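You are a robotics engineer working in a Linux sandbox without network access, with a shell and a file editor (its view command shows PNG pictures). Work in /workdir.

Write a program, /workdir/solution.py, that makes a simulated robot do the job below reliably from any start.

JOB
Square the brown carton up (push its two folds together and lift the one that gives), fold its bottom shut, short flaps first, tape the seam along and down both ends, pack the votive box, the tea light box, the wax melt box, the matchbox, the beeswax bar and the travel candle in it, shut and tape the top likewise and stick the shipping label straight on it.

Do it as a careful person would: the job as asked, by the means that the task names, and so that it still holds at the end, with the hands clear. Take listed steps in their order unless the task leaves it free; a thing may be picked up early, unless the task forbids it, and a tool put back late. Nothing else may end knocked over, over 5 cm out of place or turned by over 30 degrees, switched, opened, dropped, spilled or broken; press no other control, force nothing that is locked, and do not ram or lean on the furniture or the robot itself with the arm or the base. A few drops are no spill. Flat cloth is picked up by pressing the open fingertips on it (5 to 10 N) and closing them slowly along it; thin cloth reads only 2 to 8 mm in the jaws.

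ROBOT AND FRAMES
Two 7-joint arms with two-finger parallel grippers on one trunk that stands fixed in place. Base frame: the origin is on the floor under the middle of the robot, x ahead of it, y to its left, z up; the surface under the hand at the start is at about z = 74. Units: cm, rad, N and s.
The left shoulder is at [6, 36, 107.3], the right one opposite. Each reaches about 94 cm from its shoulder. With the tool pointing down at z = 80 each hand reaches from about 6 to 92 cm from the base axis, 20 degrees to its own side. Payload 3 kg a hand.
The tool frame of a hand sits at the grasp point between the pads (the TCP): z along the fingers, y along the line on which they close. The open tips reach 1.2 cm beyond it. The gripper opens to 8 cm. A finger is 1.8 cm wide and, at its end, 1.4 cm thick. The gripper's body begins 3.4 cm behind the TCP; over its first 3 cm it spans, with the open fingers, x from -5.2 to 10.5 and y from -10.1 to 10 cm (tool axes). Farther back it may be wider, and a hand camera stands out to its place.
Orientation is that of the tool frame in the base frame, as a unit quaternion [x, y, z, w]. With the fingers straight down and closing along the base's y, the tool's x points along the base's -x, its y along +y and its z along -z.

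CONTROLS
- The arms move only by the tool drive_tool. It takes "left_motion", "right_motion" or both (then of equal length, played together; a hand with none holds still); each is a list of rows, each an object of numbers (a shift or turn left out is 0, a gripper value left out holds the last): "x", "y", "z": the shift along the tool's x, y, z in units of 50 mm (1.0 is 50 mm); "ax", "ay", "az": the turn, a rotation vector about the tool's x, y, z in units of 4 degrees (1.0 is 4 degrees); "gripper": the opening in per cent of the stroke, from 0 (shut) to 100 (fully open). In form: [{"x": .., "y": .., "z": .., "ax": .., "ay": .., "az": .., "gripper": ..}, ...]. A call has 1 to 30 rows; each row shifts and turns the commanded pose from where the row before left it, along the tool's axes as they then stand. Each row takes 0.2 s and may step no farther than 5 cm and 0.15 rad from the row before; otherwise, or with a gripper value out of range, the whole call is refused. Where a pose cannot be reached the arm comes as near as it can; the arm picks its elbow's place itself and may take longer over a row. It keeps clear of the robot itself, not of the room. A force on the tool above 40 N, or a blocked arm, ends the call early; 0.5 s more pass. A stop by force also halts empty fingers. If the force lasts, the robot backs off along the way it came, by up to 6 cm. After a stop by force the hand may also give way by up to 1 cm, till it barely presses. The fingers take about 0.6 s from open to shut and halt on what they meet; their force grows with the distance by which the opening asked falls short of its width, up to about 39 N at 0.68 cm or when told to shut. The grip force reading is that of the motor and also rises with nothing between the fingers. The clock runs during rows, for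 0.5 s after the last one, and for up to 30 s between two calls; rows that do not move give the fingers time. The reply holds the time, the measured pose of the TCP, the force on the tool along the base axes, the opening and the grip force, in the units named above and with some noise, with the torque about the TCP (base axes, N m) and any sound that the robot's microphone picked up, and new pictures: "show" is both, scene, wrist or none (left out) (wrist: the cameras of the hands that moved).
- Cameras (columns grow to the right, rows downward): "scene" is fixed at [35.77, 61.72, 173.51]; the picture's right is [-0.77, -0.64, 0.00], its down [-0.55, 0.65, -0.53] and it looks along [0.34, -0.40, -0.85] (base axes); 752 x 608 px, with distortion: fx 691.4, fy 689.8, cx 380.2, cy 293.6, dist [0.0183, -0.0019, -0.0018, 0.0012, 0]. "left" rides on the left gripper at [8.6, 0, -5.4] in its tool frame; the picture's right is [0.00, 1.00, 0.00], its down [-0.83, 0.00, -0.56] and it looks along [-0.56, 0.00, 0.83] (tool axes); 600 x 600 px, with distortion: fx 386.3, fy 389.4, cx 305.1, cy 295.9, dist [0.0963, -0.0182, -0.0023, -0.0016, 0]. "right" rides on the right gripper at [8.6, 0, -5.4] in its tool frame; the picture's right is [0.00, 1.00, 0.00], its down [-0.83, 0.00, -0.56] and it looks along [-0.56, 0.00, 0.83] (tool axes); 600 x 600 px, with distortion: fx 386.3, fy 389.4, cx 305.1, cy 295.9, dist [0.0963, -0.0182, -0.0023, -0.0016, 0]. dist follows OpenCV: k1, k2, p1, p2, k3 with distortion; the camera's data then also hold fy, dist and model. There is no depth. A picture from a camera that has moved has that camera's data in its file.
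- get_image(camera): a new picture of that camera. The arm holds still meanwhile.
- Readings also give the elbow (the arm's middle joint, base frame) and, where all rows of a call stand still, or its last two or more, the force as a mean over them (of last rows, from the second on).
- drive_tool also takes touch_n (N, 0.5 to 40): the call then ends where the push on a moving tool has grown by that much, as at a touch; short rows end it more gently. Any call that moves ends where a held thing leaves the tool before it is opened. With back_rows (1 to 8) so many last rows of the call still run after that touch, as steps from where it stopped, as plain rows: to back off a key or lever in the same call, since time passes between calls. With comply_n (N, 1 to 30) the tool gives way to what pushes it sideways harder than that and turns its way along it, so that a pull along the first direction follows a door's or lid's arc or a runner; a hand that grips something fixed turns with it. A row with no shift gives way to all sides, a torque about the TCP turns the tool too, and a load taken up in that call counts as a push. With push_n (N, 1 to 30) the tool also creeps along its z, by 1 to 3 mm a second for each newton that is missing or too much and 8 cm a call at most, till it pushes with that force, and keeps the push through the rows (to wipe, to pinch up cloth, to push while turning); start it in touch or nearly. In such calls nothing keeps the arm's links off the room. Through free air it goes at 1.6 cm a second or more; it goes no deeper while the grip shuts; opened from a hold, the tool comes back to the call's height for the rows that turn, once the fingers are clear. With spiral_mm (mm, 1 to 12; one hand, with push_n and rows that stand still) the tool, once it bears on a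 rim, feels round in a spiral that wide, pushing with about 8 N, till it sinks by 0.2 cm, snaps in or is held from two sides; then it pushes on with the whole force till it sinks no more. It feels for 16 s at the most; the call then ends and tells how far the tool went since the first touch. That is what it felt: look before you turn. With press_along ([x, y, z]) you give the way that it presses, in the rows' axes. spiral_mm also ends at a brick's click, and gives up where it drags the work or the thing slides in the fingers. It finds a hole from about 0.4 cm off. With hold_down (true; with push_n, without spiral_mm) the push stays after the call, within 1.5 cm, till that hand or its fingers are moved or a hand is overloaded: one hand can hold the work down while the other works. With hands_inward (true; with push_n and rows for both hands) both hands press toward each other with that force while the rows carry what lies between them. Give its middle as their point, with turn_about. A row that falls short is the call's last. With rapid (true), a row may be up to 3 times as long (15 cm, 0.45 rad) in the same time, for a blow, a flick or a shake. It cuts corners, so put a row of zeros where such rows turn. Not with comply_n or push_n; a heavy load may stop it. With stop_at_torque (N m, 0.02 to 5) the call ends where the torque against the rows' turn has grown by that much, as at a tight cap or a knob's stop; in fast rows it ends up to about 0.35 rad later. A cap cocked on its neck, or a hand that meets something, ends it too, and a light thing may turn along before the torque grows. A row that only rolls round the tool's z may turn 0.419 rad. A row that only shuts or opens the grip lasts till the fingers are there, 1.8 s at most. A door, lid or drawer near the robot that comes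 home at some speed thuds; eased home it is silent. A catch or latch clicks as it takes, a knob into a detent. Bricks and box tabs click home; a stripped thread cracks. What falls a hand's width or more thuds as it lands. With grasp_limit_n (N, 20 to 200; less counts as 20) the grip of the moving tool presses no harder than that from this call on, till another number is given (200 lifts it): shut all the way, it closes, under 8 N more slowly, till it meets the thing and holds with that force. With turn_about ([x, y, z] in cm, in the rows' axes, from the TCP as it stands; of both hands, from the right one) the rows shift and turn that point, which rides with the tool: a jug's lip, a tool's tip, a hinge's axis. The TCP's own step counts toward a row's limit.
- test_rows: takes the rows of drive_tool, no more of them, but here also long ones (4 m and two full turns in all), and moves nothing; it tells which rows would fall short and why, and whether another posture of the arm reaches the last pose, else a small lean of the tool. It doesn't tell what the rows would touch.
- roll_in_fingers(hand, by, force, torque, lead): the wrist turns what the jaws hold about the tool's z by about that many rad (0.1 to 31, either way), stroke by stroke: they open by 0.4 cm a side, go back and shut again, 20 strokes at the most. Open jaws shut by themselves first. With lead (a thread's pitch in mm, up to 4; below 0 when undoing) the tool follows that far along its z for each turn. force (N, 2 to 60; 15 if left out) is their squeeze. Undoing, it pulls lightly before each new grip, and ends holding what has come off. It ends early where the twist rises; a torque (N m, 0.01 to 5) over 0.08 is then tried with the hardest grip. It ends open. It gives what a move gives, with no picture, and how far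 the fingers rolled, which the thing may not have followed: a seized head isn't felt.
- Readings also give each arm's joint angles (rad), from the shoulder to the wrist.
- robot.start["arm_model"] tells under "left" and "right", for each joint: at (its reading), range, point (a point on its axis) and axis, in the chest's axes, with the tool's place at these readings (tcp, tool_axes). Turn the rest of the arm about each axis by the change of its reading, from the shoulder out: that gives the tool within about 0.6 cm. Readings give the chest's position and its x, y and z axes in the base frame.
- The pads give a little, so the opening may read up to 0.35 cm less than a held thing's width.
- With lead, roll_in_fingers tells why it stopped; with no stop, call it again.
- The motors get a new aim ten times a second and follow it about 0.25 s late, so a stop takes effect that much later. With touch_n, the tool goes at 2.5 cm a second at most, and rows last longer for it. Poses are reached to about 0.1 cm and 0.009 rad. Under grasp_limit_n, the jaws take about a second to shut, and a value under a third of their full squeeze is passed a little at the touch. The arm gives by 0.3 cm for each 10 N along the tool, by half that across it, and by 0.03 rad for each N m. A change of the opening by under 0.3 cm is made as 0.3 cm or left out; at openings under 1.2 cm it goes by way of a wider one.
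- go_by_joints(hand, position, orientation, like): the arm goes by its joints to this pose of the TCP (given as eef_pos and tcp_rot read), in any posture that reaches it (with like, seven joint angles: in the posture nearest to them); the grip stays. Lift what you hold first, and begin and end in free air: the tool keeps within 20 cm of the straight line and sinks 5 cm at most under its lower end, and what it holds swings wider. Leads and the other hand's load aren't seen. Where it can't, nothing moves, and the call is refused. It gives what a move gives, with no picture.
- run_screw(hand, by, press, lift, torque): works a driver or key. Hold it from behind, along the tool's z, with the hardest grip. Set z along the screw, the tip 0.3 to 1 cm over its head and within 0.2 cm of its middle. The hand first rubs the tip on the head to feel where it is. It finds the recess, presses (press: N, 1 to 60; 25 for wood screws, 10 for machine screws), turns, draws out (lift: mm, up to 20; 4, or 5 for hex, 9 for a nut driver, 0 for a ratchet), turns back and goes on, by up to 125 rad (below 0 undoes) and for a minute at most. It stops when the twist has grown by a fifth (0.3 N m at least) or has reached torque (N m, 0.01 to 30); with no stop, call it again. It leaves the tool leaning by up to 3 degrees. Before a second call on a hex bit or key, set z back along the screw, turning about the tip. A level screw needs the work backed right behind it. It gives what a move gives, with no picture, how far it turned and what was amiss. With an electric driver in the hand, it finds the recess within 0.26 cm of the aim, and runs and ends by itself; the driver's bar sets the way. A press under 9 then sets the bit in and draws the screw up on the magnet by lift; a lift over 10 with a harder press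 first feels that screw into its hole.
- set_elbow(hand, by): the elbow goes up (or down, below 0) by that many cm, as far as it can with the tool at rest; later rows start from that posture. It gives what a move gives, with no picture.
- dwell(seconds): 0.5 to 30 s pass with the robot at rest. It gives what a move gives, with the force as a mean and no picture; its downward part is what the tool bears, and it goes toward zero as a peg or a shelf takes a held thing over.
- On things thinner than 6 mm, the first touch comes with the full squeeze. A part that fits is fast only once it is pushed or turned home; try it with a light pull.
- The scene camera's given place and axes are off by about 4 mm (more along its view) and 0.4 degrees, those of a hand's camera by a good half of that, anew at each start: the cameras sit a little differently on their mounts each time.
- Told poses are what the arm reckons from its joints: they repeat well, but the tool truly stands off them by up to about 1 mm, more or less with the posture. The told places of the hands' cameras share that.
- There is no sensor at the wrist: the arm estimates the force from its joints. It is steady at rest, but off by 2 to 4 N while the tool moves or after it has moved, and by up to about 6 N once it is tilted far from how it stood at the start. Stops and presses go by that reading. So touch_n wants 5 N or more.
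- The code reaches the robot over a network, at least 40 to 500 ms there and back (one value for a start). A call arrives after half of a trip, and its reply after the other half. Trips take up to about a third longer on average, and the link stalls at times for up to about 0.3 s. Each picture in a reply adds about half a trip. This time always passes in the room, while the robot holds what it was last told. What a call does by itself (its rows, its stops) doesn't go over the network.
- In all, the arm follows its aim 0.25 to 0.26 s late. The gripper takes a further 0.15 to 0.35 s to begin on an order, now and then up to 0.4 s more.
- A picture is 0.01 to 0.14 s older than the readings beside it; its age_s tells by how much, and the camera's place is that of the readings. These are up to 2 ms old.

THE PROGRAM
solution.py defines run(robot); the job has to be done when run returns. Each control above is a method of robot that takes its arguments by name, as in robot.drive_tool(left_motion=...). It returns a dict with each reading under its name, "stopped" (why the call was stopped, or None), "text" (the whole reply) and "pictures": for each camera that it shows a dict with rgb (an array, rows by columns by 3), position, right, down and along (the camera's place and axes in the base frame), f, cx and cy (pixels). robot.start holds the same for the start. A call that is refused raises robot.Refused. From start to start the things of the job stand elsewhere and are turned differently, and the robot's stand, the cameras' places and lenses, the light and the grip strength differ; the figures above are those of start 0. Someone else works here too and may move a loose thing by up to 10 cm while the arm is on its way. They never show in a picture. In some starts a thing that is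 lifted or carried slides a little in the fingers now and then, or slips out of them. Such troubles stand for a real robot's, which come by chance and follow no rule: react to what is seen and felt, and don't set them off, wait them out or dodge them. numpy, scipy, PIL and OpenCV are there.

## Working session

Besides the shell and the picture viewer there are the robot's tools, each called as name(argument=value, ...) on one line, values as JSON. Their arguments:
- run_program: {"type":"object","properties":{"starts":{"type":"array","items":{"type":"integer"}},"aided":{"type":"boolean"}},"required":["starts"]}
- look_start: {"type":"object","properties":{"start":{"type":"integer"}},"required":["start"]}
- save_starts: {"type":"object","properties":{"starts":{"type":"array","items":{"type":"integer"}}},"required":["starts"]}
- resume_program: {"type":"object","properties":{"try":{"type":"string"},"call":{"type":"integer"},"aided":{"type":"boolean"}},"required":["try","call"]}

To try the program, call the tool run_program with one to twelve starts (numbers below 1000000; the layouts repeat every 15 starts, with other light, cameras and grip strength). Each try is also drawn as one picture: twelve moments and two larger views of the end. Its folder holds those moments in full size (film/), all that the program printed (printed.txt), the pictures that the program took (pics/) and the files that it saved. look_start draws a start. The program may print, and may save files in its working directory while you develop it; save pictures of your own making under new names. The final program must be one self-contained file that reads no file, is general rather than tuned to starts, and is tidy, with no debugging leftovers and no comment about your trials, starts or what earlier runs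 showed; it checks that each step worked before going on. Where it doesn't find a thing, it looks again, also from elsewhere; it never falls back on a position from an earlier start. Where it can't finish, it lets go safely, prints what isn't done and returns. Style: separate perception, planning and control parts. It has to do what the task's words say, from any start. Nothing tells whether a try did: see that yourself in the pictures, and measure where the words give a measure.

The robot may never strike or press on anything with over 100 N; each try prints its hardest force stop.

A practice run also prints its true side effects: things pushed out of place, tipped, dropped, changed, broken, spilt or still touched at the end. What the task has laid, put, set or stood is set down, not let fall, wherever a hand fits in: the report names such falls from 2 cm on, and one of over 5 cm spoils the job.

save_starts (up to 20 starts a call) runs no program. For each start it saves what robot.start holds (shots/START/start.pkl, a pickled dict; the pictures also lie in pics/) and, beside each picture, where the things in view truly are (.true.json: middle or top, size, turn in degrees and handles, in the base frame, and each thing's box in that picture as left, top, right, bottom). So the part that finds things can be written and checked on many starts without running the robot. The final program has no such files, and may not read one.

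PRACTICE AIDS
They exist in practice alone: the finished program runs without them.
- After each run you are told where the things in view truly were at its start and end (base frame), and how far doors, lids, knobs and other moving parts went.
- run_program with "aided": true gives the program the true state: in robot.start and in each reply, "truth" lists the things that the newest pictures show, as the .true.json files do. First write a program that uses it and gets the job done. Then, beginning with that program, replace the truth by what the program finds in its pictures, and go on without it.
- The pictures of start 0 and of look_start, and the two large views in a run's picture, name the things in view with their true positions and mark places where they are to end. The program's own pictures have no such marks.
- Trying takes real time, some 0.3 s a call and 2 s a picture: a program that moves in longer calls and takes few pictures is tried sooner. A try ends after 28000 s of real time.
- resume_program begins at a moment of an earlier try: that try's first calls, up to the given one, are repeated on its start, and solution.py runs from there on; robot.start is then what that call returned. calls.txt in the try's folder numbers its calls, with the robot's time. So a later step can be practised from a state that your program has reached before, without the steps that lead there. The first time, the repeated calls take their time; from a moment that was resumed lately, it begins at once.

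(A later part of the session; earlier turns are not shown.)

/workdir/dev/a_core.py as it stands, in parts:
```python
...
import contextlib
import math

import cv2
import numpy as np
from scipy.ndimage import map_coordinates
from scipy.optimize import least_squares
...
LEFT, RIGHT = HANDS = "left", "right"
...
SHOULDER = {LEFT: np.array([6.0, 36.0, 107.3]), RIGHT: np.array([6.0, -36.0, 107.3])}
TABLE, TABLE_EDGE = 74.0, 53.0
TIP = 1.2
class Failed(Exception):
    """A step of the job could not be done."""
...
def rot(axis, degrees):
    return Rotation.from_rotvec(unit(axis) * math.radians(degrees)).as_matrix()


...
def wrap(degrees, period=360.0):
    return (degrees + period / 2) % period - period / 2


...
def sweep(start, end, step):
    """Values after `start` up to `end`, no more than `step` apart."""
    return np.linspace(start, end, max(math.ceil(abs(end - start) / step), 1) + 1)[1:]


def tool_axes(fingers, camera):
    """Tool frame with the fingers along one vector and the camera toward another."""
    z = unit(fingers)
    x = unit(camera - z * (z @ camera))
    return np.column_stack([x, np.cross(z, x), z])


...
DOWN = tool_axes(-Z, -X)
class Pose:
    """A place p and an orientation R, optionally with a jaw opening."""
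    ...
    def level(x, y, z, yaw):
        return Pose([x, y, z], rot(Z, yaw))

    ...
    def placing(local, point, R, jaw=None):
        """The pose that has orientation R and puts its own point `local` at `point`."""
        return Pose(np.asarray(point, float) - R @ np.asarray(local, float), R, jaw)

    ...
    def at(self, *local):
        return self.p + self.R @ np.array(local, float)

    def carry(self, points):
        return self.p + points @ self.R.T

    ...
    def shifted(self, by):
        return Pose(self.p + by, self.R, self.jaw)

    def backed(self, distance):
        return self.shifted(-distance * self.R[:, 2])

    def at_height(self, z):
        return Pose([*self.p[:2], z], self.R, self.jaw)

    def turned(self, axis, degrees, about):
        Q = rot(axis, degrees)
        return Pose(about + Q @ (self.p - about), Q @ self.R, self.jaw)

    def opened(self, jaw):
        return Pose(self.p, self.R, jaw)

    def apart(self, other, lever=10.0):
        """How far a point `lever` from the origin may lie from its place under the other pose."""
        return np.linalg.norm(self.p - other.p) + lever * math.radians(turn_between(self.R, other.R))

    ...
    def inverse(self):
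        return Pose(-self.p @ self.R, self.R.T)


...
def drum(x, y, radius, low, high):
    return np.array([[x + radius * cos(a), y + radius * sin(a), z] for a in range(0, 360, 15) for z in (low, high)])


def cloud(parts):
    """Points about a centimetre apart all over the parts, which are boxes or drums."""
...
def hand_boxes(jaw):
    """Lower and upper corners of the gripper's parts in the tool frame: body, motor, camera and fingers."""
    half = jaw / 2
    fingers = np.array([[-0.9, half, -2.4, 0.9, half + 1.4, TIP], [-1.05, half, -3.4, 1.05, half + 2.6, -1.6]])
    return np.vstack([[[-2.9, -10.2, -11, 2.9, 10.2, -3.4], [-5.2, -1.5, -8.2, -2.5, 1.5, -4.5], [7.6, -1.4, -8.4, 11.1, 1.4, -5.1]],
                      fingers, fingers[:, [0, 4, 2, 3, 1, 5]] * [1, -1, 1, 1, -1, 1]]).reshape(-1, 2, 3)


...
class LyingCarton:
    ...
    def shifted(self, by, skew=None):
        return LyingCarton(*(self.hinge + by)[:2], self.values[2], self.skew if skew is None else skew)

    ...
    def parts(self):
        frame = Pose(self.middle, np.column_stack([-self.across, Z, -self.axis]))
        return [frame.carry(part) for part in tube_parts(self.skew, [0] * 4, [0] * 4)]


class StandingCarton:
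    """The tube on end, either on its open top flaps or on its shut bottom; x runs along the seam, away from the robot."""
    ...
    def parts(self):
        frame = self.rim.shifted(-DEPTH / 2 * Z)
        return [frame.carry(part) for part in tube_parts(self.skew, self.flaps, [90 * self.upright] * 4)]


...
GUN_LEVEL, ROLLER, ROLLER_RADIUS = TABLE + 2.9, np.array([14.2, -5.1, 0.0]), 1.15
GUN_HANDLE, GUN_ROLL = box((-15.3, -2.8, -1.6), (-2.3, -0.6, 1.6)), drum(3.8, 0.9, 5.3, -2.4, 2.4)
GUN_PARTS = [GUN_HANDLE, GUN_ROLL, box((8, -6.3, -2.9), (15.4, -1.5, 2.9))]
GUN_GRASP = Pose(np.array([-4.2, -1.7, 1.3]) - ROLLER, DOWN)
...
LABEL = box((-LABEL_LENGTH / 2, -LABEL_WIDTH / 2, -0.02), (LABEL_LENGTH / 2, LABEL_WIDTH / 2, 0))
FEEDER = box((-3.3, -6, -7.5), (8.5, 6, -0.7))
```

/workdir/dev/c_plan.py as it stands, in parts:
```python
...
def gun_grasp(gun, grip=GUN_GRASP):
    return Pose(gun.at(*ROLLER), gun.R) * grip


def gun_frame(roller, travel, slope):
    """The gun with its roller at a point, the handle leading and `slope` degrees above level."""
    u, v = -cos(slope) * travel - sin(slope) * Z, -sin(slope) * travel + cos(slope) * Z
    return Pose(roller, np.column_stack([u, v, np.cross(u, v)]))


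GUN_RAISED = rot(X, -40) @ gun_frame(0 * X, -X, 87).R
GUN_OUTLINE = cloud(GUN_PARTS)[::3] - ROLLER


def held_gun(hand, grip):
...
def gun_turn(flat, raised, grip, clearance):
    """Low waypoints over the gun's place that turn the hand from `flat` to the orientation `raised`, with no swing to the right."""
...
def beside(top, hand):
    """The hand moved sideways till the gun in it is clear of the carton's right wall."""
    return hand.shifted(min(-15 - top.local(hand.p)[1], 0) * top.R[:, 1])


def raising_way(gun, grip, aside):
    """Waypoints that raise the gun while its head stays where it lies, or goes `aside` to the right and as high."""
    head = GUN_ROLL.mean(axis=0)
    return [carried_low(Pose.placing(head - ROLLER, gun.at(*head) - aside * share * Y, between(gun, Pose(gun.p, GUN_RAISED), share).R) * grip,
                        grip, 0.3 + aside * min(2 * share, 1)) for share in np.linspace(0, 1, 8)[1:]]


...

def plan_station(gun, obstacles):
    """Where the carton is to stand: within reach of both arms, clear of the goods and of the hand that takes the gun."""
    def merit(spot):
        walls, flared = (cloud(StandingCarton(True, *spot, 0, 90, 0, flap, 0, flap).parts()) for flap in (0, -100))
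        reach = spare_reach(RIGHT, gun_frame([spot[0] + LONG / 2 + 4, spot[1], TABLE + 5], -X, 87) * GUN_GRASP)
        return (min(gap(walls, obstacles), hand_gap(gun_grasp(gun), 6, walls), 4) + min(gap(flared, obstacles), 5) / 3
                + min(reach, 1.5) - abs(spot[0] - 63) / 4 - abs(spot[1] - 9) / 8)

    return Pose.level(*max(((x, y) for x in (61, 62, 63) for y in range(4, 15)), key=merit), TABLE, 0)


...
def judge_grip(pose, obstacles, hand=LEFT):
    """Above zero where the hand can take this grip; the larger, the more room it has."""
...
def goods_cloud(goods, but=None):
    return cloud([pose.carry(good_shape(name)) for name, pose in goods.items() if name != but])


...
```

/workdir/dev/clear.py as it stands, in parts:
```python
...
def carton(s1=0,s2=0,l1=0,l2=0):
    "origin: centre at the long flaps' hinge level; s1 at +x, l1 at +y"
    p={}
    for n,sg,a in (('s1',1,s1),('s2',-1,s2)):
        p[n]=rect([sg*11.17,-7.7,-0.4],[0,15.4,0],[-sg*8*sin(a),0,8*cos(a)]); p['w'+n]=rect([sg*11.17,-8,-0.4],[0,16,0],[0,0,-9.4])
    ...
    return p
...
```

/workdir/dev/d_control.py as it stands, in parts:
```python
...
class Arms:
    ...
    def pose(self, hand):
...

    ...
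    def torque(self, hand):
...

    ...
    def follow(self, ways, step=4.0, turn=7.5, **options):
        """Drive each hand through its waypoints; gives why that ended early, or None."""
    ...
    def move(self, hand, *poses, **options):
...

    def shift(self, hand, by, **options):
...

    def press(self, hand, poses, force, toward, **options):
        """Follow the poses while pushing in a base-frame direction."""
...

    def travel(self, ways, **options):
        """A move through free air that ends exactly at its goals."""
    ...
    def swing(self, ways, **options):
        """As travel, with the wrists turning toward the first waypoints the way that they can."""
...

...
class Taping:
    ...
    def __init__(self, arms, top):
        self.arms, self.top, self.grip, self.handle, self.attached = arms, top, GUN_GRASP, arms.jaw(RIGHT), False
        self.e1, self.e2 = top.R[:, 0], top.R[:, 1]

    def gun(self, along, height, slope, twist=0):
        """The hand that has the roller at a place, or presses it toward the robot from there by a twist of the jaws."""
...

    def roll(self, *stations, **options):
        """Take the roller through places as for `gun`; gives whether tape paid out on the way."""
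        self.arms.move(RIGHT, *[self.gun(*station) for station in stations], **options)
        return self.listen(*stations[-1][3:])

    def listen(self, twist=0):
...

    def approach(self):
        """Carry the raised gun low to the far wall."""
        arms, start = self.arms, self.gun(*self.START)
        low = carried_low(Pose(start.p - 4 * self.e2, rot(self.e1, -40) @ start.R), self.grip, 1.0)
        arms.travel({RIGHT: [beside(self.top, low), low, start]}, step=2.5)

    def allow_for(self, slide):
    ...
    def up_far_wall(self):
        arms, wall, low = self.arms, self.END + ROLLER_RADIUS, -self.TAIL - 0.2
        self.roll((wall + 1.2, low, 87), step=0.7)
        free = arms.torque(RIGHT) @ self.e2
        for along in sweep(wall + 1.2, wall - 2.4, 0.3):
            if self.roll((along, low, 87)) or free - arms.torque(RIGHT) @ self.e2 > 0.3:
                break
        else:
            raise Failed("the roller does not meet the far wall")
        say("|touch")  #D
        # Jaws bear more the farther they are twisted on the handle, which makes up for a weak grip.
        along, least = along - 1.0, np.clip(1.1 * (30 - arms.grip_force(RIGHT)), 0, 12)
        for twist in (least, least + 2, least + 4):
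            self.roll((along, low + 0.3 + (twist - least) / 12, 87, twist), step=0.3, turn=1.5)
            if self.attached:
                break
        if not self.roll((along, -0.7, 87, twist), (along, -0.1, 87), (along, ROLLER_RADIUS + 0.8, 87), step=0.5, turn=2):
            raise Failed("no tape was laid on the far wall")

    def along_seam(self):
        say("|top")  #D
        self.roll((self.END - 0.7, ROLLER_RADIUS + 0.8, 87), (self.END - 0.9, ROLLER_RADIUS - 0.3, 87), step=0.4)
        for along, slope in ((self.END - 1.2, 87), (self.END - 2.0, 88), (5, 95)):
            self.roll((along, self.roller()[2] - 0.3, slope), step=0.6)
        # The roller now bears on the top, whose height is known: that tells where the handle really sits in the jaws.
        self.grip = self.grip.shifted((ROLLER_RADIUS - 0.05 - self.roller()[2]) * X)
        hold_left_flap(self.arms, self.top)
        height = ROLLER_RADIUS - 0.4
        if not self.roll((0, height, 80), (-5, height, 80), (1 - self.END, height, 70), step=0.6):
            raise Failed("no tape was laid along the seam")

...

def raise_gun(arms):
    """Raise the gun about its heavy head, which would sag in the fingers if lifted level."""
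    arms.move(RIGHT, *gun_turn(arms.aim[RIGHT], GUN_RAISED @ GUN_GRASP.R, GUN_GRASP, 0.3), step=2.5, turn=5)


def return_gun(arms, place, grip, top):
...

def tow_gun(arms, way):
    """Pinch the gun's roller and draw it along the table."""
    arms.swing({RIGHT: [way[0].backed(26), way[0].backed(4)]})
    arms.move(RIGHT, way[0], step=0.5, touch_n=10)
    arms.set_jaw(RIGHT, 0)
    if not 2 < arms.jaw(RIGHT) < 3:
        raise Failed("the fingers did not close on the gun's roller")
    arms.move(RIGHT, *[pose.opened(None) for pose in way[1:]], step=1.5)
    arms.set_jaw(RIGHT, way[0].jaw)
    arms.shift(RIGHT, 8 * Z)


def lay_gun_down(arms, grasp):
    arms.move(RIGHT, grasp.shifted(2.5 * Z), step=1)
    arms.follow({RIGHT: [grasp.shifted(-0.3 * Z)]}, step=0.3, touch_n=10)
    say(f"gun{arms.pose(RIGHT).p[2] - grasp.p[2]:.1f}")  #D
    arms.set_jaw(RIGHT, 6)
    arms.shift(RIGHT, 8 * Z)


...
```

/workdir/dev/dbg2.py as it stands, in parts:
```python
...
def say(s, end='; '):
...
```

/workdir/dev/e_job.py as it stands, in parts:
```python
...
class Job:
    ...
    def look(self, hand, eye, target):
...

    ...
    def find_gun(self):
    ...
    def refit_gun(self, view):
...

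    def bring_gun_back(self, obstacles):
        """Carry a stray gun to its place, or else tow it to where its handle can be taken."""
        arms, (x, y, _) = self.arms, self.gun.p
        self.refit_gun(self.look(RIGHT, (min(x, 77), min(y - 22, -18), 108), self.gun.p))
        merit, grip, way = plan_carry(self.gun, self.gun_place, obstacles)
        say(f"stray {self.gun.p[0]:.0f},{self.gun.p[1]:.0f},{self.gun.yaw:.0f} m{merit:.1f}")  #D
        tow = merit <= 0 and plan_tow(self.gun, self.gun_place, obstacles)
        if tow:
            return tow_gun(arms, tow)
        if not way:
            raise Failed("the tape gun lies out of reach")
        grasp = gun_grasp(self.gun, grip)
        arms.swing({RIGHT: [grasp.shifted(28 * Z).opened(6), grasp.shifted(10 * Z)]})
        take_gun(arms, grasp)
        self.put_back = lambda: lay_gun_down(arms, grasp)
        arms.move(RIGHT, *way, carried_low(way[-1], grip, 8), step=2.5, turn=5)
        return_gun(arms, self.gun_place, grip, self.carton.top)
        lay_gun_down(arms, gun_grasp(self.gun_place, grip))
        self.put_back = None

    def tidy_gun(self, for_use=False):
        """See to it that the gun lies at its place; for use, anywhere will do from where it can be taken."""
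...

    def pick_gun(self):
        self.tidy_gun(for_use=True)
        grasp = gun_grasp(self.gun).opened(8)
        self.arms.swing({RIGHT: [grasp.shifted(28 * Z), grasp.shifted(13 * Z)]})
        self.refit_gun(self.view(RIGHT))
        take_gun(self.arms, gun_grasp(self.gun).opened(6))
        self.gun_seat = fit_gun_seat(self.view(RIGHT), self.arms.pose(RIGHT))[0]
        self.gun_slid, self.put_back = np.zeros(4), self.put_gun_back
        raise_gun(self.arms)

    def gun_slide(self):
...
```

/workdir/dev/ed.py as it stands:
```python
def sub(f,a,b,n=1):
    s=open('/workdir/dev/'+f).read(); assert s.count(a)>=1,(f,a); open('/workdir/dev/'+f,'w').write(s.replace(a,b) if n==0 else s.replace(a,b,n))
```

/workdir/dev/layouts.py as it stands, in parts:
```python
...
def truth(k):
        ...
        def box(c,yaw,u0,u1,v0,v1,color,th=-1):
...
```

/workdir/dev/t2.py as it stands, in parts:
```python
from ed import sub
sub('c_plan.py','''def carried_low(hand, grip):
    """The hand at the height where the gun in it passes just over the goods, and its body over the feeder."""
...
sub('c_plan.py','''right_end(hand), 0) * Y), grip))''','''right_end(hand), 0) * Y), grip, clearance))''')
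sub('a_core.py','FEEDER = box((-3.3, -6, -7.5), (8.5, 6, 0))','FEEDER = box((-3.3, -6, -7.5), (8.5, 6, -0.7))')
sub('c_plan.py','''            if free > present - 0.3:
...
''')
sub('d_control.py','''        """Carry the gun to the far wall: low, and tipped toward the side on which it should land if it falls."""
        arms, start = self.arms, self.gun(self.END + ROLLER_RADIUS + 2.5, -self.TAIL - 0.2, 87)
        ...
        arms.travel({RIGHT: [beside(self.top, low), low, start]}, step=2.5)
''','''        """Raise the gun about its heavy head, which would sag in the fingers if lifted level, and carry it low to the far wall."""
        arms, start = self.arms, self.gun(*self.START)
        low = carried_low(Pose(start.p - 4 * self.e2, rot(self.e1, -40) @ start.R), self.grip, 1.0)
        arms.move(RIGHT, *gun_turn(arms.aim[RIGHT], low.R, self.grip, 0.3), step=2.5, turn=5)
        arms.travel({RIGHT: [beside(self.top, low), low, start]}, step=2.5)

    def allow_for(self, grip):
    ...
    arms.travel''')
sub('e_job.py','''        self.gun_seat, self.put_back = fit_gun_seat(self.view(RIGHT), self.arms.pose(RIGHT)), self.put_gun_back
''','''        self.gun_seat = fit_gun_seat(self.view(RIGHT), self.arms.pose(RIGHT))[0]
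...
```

```bash
cd /workdir/dev; cat > t.py <<'E'
from ed import sub
s=open('c_plan.py').read(); a=s.index('def raising_way('); b=s.index('def plan_station(')
s=s[:a]+'''def plan_slide(gun, place, obstacles):
    """The gun's poses on the best way over the table to its place, from a search over where its roll is and how it is turned."""
    home, spacing = np.array([22, 14, 25]), np.array([1.5, 1.5, 8.0])
    goal = np.r_[place.at(*GUN_HUB)[:2], place.yaw]
    nodes = goal + (np.moveaxis(np.indices((34, 50, 51)), 0, -1) - home) * spacing
    spots, outline = nodes[:, :, 0, :2], np.unique(np.round((cloud(GUN_PARTS) - GUN_HUB)[:, :2] / 1.5), axis=0) * 1.5
    tree = cKDTree(np.unique(np.round(obstacles[obstacles[:, 2] < GUN_LEVEL + 3, :2]), axis=0))
    rubbing = [1.5 - np.minimum(tree.query(spots[:, :, None] + outline @ rot(Z, -yaw)[:2, :2], distance_upper_bound=1.5)[0], 1.5)
               for yaw in nodes[0, 0, :, 2]]
    astray = np.maximum(TABLE_EDGE + 6 - spots[..., 0], np.linalg.norm(spots - SHOULDER[RIGHT][:2], axis=2) - 80)
    cost = 3 * np.stack([part.sum(axis=2) for part in rubbing], axis=2) + 10 * np.maximum(astray, 0)[..., None]
    moves = np.moveaxis(np.indices((3, 3, 3)), 0, -1) - 1
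    lengths, remaining = np.linalg.norm(moves, axis=3), np.full(cost.shape, 1e9)
    remaining[tuple(home)] = 0
    for _ in range(100):
        remaining = np.minimum(remaining, grey_erosion(remaining, structure=-lengths, mode="nearest") + cost)
    off = np.r_[gun.at(*GUN_HUB)[:2] - goal[:2], wrap(gun.yaw - place.yaw)]
    node, poses = np.clip(home + np.round(off / spacing).astype(int), 0, np.subtract(cost.shape, 1)), [gun]
    while remaining[tuple(node)] > 0 and len(poses) < 100:
        around = np.clip(node + moves.reshape(-1, 3), 0, np.subtract(cost.shape, 1))
        node = around[np.argmin(remaining[tuple(around.T)] + 0.99 * lengths.ravel())]
        x, y, yaw = nodes[tuple(node)]
        poses.append(Pose.placing(GUN_HUB, [x, y, GUN_LEVEL + GUN_HUB[2]], rot(Z, yaw)))
    return poses


def sliding_way(poses, obstacles):
    """The way of the open fingertips on the gun's roll, through as many of its poses as there is room for."""
    best = []
    for tilt in (0, 10, -10):
        for turn in range(0, 360, 15):
            touch = Pose.placing([0, 0, TIP], GUN_HUB, rot(Z, turn) @ rot(Y, tilt) @ DOWN, 6)
            way = itertools.takewhile(lambda hand: judge_grip(hand, obstacles, RIGHT) > 0, (gun * touch for gun in poses))
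            best = max(best, list(way), key=len)
    return best


'''+s[b:]
s=s.replace("GUN_OUTLINE = cloud(GUN_PARTS)[::3] - ROLLER\n","")
s=s.replace("GUN_RAISED = rot(X, -40) @ gun_frame(0 * X, -X, 87).R\n\n\n","")
open('c_plan.py','w').write(s)
sub('a_core.py','import math\n','import itertools\nimport math\n')
sub('a_core.py','import map_coordinates','import grey_erosion, map_coordinates')
sub('a_core.py','''GUN_HANDLE, GUN_ROLL = box((-15.3, -2.8, -1.6), (-2.3, -0.6, 1.6)), drum(3.8, 0.9, 5.3, -2.4, 2.4)
''','''GUN_HUB = np.array([3.8, 0.9, 2.4])
GUN_HANDLE, GUN_ROLL = box((-15.3, -2.8, -1.6), (-2.3, -0.6, 1.6)), drum(*GUN_HUB[:2], 5.3, -2.4, 2.4)
''')
sub('a_core.py','''FEEDER = box((-3.3, -6, -7.5), (8.5, 6, -0.7))
''','''FEEDER = box((-3.3, -6, -7.5), (8.5, 6, -0.7))

# The far side of the table is kept clear, as the leaflet stands there.
BACK_OF_TABLE = box((94, -50, TABLE), (95, 50, TABLE + 2))
''')
s=open('d_control.py').read(); a=s.index('def tow_gun('); b=s.index('def lay_gun_down(')
s=s[:a]+'''def slide_gun(arms, way):
    """Press the open fingertips on the gun's roll and take it along over the table."""
    arms.swing({RIGHT: [way[0].backed(22), way[0].backed(3)]})
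    arms.follow({RIGHT: [way[0].shifted(-0.5 * Z)]}, step=0.3, touch_n=9)
    if arms.pose(RIGHT).p[2] > way[0].p[2] + 1:
        raise Failed("the fingers did not come down on the gun's roll")
    arms.press(RIGHT, [arms.aim[RIGHT]] * 8, 20, -Z)
    for first in range(1, len(way), 9):
        arms.press(RIGHT, [pose.at_height(arms.aim[RIGHT].p[2]) for pose in way[first:first + 9]], 20, -Z, step=0.8, turn=3)
    arms.shift(RIGHT, 6 * Z, step=1.5)


'''+s[b:]
s=s.replace('''    arms.move(RIGHT, *gun_turn(arms.aim[RIGHT], GUN_RAISED @ GUN_GRASP.R, GUN_GRASP, 0.3), step=2.5, turn=5)
''','')
s=s.replace('''def raise_gun(arms):
    """Raise the gun about its heavy head, which would sag in the fingers if lifted level."""


''','')
s=s.replace('''        """Carry the raised gun low to the far wall."""
''','''        """Raise the gun about its heavy head, which would sag in the fingers if lifted level, and carry it low to the far wall."""
''')
s=s.replace('''        arms.travel({RIGHT: [beside(self.top, low), low, start]}, step=2.5)
''','''        arms.move(RIGHT, *gun_turn(arms.aim[RIGHT], low.R, self.grip, 0.3), step=2.5, turn=5)
        arms.travel({RIGHT: [beside(self.top, low), low, start]}, step=2.5)
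''')
open('d_control.py','w').write(s)
sub('d_control.py','''        self.e1, self.e2 = top.R[:, 0], top.R[:, 1]

    def gun(''','''        self.e1, self.e2, self.free = top.R[:, 0], top.R[:, 1], 0.0

    def gun(''')
sub('d_control.py','''        free = arms.torque(RIGHT) @ self.e2
        for along in sweep(wall + 1.2, wall - 2.4, 0.3):
            if self.roll((along, low, 87)) or free - arms.torque(RIGHT) @ self.e2 > 0.3:
''','''        self.free = arms.torque(RIGHT) @ self.e2
        for along in sweep(wall + 1.2, wall - 2.4, 0.3):
            if self.roll((along, low, 87)) or self.twisting() > 0.3:
''')
sub('d_control.py','''    def roll(self, *stations''','''    def twisting(self):
        """The torque with which the far wall pushes the roller back."""
        return self.free - self.arms.torque(RIGHT) @ self.e2

    def roll(self, *stations''')
sub('d_control.py','''        self.roll((self.END - 0.7, ROLLER_RADIUS + 0.8, 87), (self.END - 0.9, ROLLER_RADIUS - 0.3, 87), step=0.4)
''','''        # The gun may have slid down in the jaws on its way up the wall.
        for clearance in (0.8, 1.6, 2.4, 3.2, 4.0):
            self.arms.move(RIGHT, self.gun(self.END - 0.7, ROLLER_RADIUS + clearance, 87), step=0.4)
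            say(f"c{self.twisting():.1f}", end=" ")  #D
            if self.twisting() < 0.45:
                break
        else:
            raise Failed("the roller is caught on the far corner")
        self.arms.follow({RIGHT: [self.gun(self.END - 0.9, ROLLER_RADIUS - 0.3, 87)]}, step=0.3, touch_n=12)
        self.listen()
''')
s=open('e_job.py').read(); a=s.index('    def bring_gun_back('); b=s.index('    def pick_gun(')
s=s[:a]+'''    def tidy_gun(self, leeway=4):
        """See to it that the gun lies at its place, or within `leeway` of it and ready to be taken."""
        left_hand = [self.arms.pose(LEFT).carry(box(*corners)) for corners in hand_boxes(8)]
        obstacles = np.vstack([cloud([*self.carton.parts(), self.feeder, BACK_OF_TABLE, *left_hand]), goods_cloud(self.goods)])
        for _ in range(6):
            self.find_gun()
            off, (x, y, _) = self.gun.apart(self.gun_place), self.gun.p
            if off < 3 or off < leeway and judge_grip(gun_grasp(self.gun).opened(6), obstacles, RIGHT) > 0:
                return
            self.refit_gun(self.look(RIGHT, (min(x, 77), min(y - 22, -18), 108), self.gun.p))
            way = sliding_way(plan_slide(self.gun, self.gun_place, obstacles), obstacles)
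            say(f"stray {self.gun.p[0]:.0f},{self.gun.p[1]:.0f},{self.gun.yaw:.0f} n{len(way)}")  #D
            if len(way) < 2:
                raise Failed("the tape gun lies out of reach")
            slide_gun(self.arms, way)
            self.gun = way[-1] * way[0].inverse() * self.gun
        raise Failed("the tape gun does not get back to its place")

'''+s[b:]
s=s.replace("self.tidy_gun(for_use=True)","self.tidy_gun(9)").replace("        raise_gun(self.arms)\n","")
open('e_job.py','w').write(s)
E
./rp t.py; cat > t_tow.py <<'E'
import time,sys
from c_plan import *
from layouts import truth
rng=np.random.default_rng(int(sys.argv[1])); tot=ok=0
for k in range(int(sys.argv[1]),15,2):
    T=truth(k)
    if 'red tape gun' not in T or 'shipping label' not in T: continue
    g=T['red tape gun']; l=T['shipping label']
    place=Pose.level(*g['centre'],g['yaw']); feeder=Pose.level(*l['centre'],l['yaw']+90).carry(FEEDER)
    st=plan_station(place,cloud([place.carry(p) for p in GUN_PARTS])); out=[]
    for up in (False,True):
        c=StandingCarton(up,st.p[0]+0.5,st.p[1]-1,-5,90,90,90,90,90)
        hold=Pose.placing([0,0,TIP],c.top.at(-2,0,0.2),rot(Y,-29)@tool_axes(-Z,-X),8)
        obs=cloud([*c.parts(),feeder,BACK_OF_TABLE,*[hold.carry(box(*b)) for b in hand_boxes(8)]]); tree=cKDTree(obs); n=0
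        for _ in range(40):
            if n==3: break
            if n<2: gun=Pose.level(rng.uniform(76,84),rng.uniform(st.p[1]-22,st.p[1]),GUN_LEVEL,rng.uniform(-135,-55))
            else: gun=Pose.level(rng.uniform(68,80),rng.uniform(place.p[1]-3,place.p[1]+10),GUN_LEVEL,rng.uniform(-70,20))
            if tree.query(cloud([gun.carry(p) for p in GUN_PARTS]))[0].min()<0.6: continue
            n+=1; t=time.time(); s=f'({gun.p[0]:.0f},{gun.p[1]:.0f},{gun.yaw:.0f})'; tot+=1; worst=9
            for it in range(6):
                if gun.apart(place)<3: s=f'ok{it}' if worst>0.45 else s+f'ok{it}w{worst:.1f}'; ok+=1; break
                poses=plan_slide(gun,place,obs); way=sliding_way(poses,obs)
                if len(way)<2: s+='NOWAY'; break
                worst=min(worst,*(tree.query(cloud([q.carry(p) for p in GUN_PARTS]))[0].min() for q in poses[1:len(way)]))
                gun=poses[len(way)-1]; s+=f'>{len(way)}/{len(poses)}'
            else: s+='FAIL'
            out.append(s+(f' {time.time()-t:.0f}s' if time.time()-t>20 else ''))
    print(k,' '.join(out),flush=True)
print(ok,tot)
E
(timeout 570 ./rp t_tow.py 0 > /tmp/a.txt 2>&1 &  timeout 570 ./rp t_tow.py 1 > /tmp/b.txt 2>&1; wait); cat /tmp/a.txt /tmp/b.txt
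```

```text
0 (81,-8,-132)>18/18ok1w0.2 (81,2,-92)NOWAY (70,-11,-21)>8/8ok1w0.2 (78,-5,-133)>22/22ok1w0.2 (84,1,-83)NOWAY (74,-11,14)>7/7ok1w0.2
2 ok1 ok1 ok1 ok1 ok1 ok1
4 (84,-4,-74)NOWAY ok1 ok1 ok1 ok1 ok1
6 (82,3,-112)NOWAY (79,9,-85)NOWAY ok1 ok1 (80,12,-73)NOWAY ok0
10 ok1 ok1 ok1 (84,6,-75)NOWAY ok1 ok1
23 30
1 ok1 ok1 ok1 ok1 (84,2,-92)NOWAY ok1
3 (80,-11,-85)>15/15ok1w0.2 (83,5,-97)NOWAY (71,-29,-12)>7/7ok1w0.2 (84,-11,-96)>16/16ok1w0.2 (83,-5,-88)NOWAY (68,-21,13)>9/9ok1w0.2
5 (83,5,-82)NOWAY ok1 ok1 ok1 ok1 ok1
7 ok1 ok1 ok1 (84,3,-72)NOWAY ok1 ok1
11 ok2 ok1 ok1 ok1 ok1 ok1
25 30
```

```bash
cd /workdir; ls; ls dev | head -100; wc -l dev/[a-e]_*.py; cat dev/a_core.py
```

```text
dev
pics
runs
shots
solution.py
start0
__pycache__
a.png
a_core.py
b.png
b_see.py
build.py
c_plan.py
clear.py
core.py
d_control.py
dbg.py
dbg2.py
dl
drift.py
e_job.py
ed.py
final_v1.py
kin.py
last.py
layouts.py
lg
lib.py
m.png
m2.png
mock.py
mock_extra.py
mont.py
moves.py
rp
stats.py
stats2.py
steps.py
steps_old.py
steps_v2.py
sum.py
t.py
t2.py
t3.py
t_tow.py
tplan.py
tsee.py
tv.py
x_crease.py
x_crease2.py
x_drop.py
x_label.py
x_press.py
x_roller.py
x_wall.py
   272 dev/a_core.py
   360 dev/b_see.py
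   397 dev/c_plan.py
   657 dev/d_control.py
   514 dev/e_job.py
  2200 total
"""Set up, pack, tape and label a folding carton with two arms.

The file has five parts: geometry, perception, planning, control, and the job that ties them together.
Lengths are in cm, angles in degrees, forces in N.
"""
import contextlib
import itertools
import math

import cv2
import numpy as np
from scipy.ndimage import grey_erosion, map_coordinates
from scipy.optimize import least_squares
from scipy.spatial import cKDTree
from scipy.spatial.transform import Rotation

# ======================================================================================================================
# Geometry
# ======================================================================================================================

X, Y, Z = np.eye(3)
LEFT, RIGHT = HANDS = "left", "right"
SIDE = {LEFT: 1, RIGHT: -1}
SHOULDER = {LEFT: np.array([6.0, 36.0, 107.3]), RIGHT: np.array([6.0, -36.0, 107.3])}
TABLE, TABLE_EDGE = 74.0, 53.0
TIP = 1.2


class Failed(Exception):
    """A step of the job could not be done."""


class Stopped(Failed):
    """A move ended early."""


def unit(v):
    v = np.asarray(v, float)
    return v / np.linalg.norm(v)


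def rot(axis, degrees):
    return Rotation.from_rotvec(unit(axis) * math.radians(degrees)).as_matrix()


def sin(degrees):
    return math.sin(math.radians(degrees))


def cos(degrees):
    return math.cos(math.radians(degrees))


def heading(degrees):
    return np.array([cos(degrees), sin(degrees), 0.0])


def bearing(v):
    return math.degrees(math.atan2(v[1], v[0]))


def wrap(degrees, period=360.0):
    return (degrees + period / 2) % period - period / 2


def ramp(value, start, end):
    return float(np.clip((value - start) / (end - start), 0, 1))


def sweep(start, end, step):
    """Values after `start` up to `end`, no more than `step` apart."""
    return np.linspace(start, end, max(math.ceil(abs(end - start) / step), 1) + 1)[1:]


def tool_axes(fingers, camera):
    """Tool frame with the fingers along one vector and the camera toward another."""
    z = unit(fingers)
    x = unit(camera - z * (z @ camera))
    return np.column_stack([x, np.cross(z, x), z])


def turn_between(a, b):
    return math.degrees(Rotation.from_matrix(a.T @ b).magnitude())


DOWN = tool_axes(-Z, -X)


class Pose:
    """A place p and an orientation R, optionally with a jaw opening."""

    def __init__(self, p, R, jaw=None):
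        self.p, self.R, self.jaw = np.asarray(p, float), R, jaw

    @staticmethod
    def level(x, y, z, yaw):
        return Pose([x, y, z], rot(Z, yaw))

    @staticmethod
    def placing(local, point, R, jaw=None):
        """The pose that has orientation R and puts its own point `local` at `point`."""
        return Pose(np.asarray(point, float) - R @ np.asarray(local, float), R, jaw)

    @property
    def yaw(self):
        return bearing(self.R[:, 0])

    def at(self, *local):
        return self.p + self.R @ np.array(local, float)

    def carry(self, points):
        return self.p + points @ self.R.T

    def local(self, points):
        return (np.asarray(points, float) - self.p) @ self.R

    def shifted(self, by):
        return Pose(self.p + by, self.R, self.jaw)

    def backed(self, distance):
        return self.shifted(-distance * self.R[:, 2])

    def at_height(self, z):
        return Pose([*self.p[:2], z], self.R, self.jaw)

    def turned(self, axis, degrees, about):
        Q = rot(axis, degrees)
        return Pose(about + Q @ (self.p - about), Q @ self.R, self.jaw)

    def opened(self, jaw):
        return Pose(self.p, self.R, jaw)

    def apart(self, other, lever=10.0):
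        """How far a point `lever` from the origin may lie from its place under the other pose."""
        return np.linalg.norm(self.p - other.p) + lever * math.radians(turn_between(self.R, other.R))

    def __mul__(self, other):
        return Pose(self.p + self.R @ other.p, self.R @ other.R, other.jaw)

    def inverse(self):
        return Pose(-self.p @ self.R, self.R.T)


def between(a, b, share):
    spin = Rotation.from_matrix(a.R.T @ b.R).as_rotvec()
    return Pose(a.p + (b.p - a.p) * share, a.R @ Rotation.from_rotvec(spin * share).as_matrix(), b.jaw)


def box(low, high):
    return np.array([[x, y, z] for x in (low[0], high[0]) for y in (low[1], high[1]) for z in (low[2], high[2])], float)


def drum(x, y, radius, low, high):
    return np.array([[x + radius * cos(a), y + radius * sin(a), z] for a in range(0, 360, 15) for z in (low, high)])


def cloud(parts):
    """Points about a centimetre apart all over the parts, which are boxes or drums."""
    points = [np.zeros((0, 3))]
    for part in parts:
        if len(part) == 8:
            edges = part[[4, 2, 1]] - part[0]
            shares = [np.linspace(0, 1, round(np.linalg.norm(edge)) + 1) for edge in edges]
            points.append(part[0] + np.stack(np.meshgrid(*shares), -1).reshape(-1, 3) @ edges)
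        else:
            low, high = part[::2], part[1::2]
            points += [low + share * (high - low) for share in np.linspace(0, 1, 5)]
            points += [high + share * (high.mean(axis=0) - high) for share in (0.25, 0.5, 0.75)]
    return np.vstack(points)


def hand_boxes(jaw):
    """Lower and upper corners of the gripper's parts in the tool frame: body, motor, camera and fingers."""
    half = jaw / 2
    fingers = np.array([[-0.9, half, -2.4, 0.9, half + 1.4, TIP], [-1.05, half, -3.4, 1.05, half + 2.6, -1.6]])
    return np.vstack([[[-2.9, -10.2, -11, 2.9, 10.2, -3.4], [-5.2, -1.5, -8.2, -2.5, 1.5, -4.5], [7.6, -1.4, -8.4, 11.1, 1.4, -5.1]],
                      fingers, fingers[:, [0, 4, 2, 3, 1, 5]] * [1, -1, 1, 1, -1, 1]]).reshape(-1, 2, 3)


# The carton: inner lengths of its walls, width of its flaps, thickness of its card.
LONG, SHORT, DEPTH, FLAP, CARD = 22.0, 16.0, 10.2, 8.0, 0.35
FAR_FLAP, LEFT_FLAP, NEAR_FLAP, RIGHT_FLAP = range(4)


def tube_parts(skew, upper, lower):
    """Walls and flaps of the carton around its middle, x along the long walls and z along the tube.

    `skew` is the angle between its walls; `upper` and `lower` are the angles of the flaps, 0 open and 90 shut.
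    """
    long, short = LONG / 2 * X, SHORT / 2 * heading(skew)
    corners, parts = box((-1, 0, 0), (1, 1, CARD)), []
    for k, (middle, half) in enumerate(((long, short), (short, -long), (-long, -short), (-short, long))):
        inward, crease = np.cross(Z, unit(half)), DEPTH / 2 - (0.4 if k in (FAR_FLAP, NEAR_FLAP) else 0)
        parts.append(middle - crease * Z + corners @ [half, 2 * crease * Z, -inward])
        for up, angle in ((Z, upper[k]), (-Z, lower[k])):
            along, normal = cos(angle) * up + sin(angle) * inward, sin(angle) * up - cos(angle) * inward
            parts.append(middle + crease * up + corners @ [half - 0.15 * unit(half), FLAP * along, normal])
    return parts


class LyingCarton:
    """The tube on its front wall: `hinge` is the middle of that wall's right crease, `axis` runs from bottom to top."""

    def __init__(self, x, y, yaw, skew):
        self.values, self.skew = [x, y, yaw, skew], skew
        self.hinge, self.axis, self.across = np.array([x, y, TABLE + CARD]), heading(yaw), heading(yaw + 90)

    def fold(self, skew):
        return self.hinge + SHORT * (sin(skew) * Z - cos(skew) * self.across)

    def shifted(self, by, skew=None):
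        return LyingCarton(*(self.hinge + by)[:2], self.values[2], self.skew if skew is None else skew)

    @property
    def middle(self):
        return (self.hinge + self.fold(self.skew) + LONG * self.across) / 2

    def parts(self):
        frame = Pose(self.middle, np.column_stack([-self.across, Z, -self.axis]))
        return [frame.carry(part) for part in tube_parts(self.skew, [0] * 4, [0] * 4)]


class StandingCarton:
    """The tube on end, either on its open top flaps or on its shut bottom; x runs along the seam, away from the robot."""

    def __init__(self, upright, x, y, yaw, skew, *flaps):
        self.upright, self.values, self.skew, self.flaps = upright, [x, y, yaw, skew, *flaps], skew, np.array(flaps)
        self.rim = Pose.level(x, y, TABLE + DEPTH + (0 if upright else FLAP), yaw)
        self.top, self.floor = self.rim.shifted(CARD * Z), self.rim.at_height(TABLE + 0.4)

    def with_flaps(self, short, long):
        return StandingCarton(self.upright, *self.values[:4], short, long, short, long)

    def parts(self):
        frame = self.rim.shifted(-DEPTH / 2 * Z)
        return [frame.carry(part) for part in tube_parts(self.skew, self.flaps, [90 * self.upright] * 4)]


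TEA, VOTIVE, CANDLE = "tea light box", "votive box", "travel candle"
WAX, MATCHES, BEESWAX = "wax melt box", "matchbox", "beeswax bar"
SIZE = {TEA: (8.2, 4.2, 3.4), VOTIVE: (4.8, 4.8, 4.2), CANDLE: (5.5, 5.5, 3.7),
        WAX: (8.5, 5.0, 2.8), MATCHES: (5.8, 3.8, 1.8), BEESWAX: (6.6, 3.0, 2.2)}


def good_shape(name):
    """A good in its own frame: origin under its middle, x along it."""
    length, width, height = SIZE[name]
    if name == CANDLE:
        return drum(0, 0, width / 2, 0, height)
    return box((-length / 2, -width / 2, 0), (length / 2, width / 2, height))


# The tape gun lies on its side; its x runs from the handle to the roller.
GUN_LEVEL, ROLLER, ROLLER_RADIUS = TABLE + 2.9, np.array([14.2, -5.1, 0.0]), 1.15
GUN_HUB = np.array([3.8, 0.9, 2.4])
GUN_HANDLE, GUN_ROLL = box((-15.3, -2.8, -1.6), (-2.3, -0.6, 1.6)), drum(*GUN_HUB[:2], 5.3, -2.4, 2.4)
GUN_PARTS = [GUN_HANDLE, GUN_ROLL, box((8, -6.3, -2.9), (15.4, -1.5, 2.9))]
GUN_GRASP = Pose(np.array([-4.2, -1.7, 1.3]) - ROLLER, DOWN)


def gun_grip(seat):
    """The hand in the frame of the roller, off its proper grasp by a shift and a turn about the line between the pads."""
    return Pose(GUN_GRASP.p + seat[:3], rot(Y, seat[3]) @ GUN_GRASP.R)


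# The label lies on its feeder; its x runs from the free end to the feeder.
LABEL_LEVEL, LABEL_LENGTH, LABEL_WIDTH = TABLE + 7.5, 11.4, 7.6
LABEL = box((-LABEL_LENGTH / 2, -LABEL_WIDTH / 2, -0.02), (LABEL_LENGTH / 2, LABEL_WIDTH / 2, 0))
FEEDER = box((-3.3, -6, -7.5), (8.5, 6, -0.7))

# The far side of the table is kept clear, as the leaflet stands there.
BACK_OF_TABLE = box((94, -50, TABLE), (95, 50, TABLE + 2))
```

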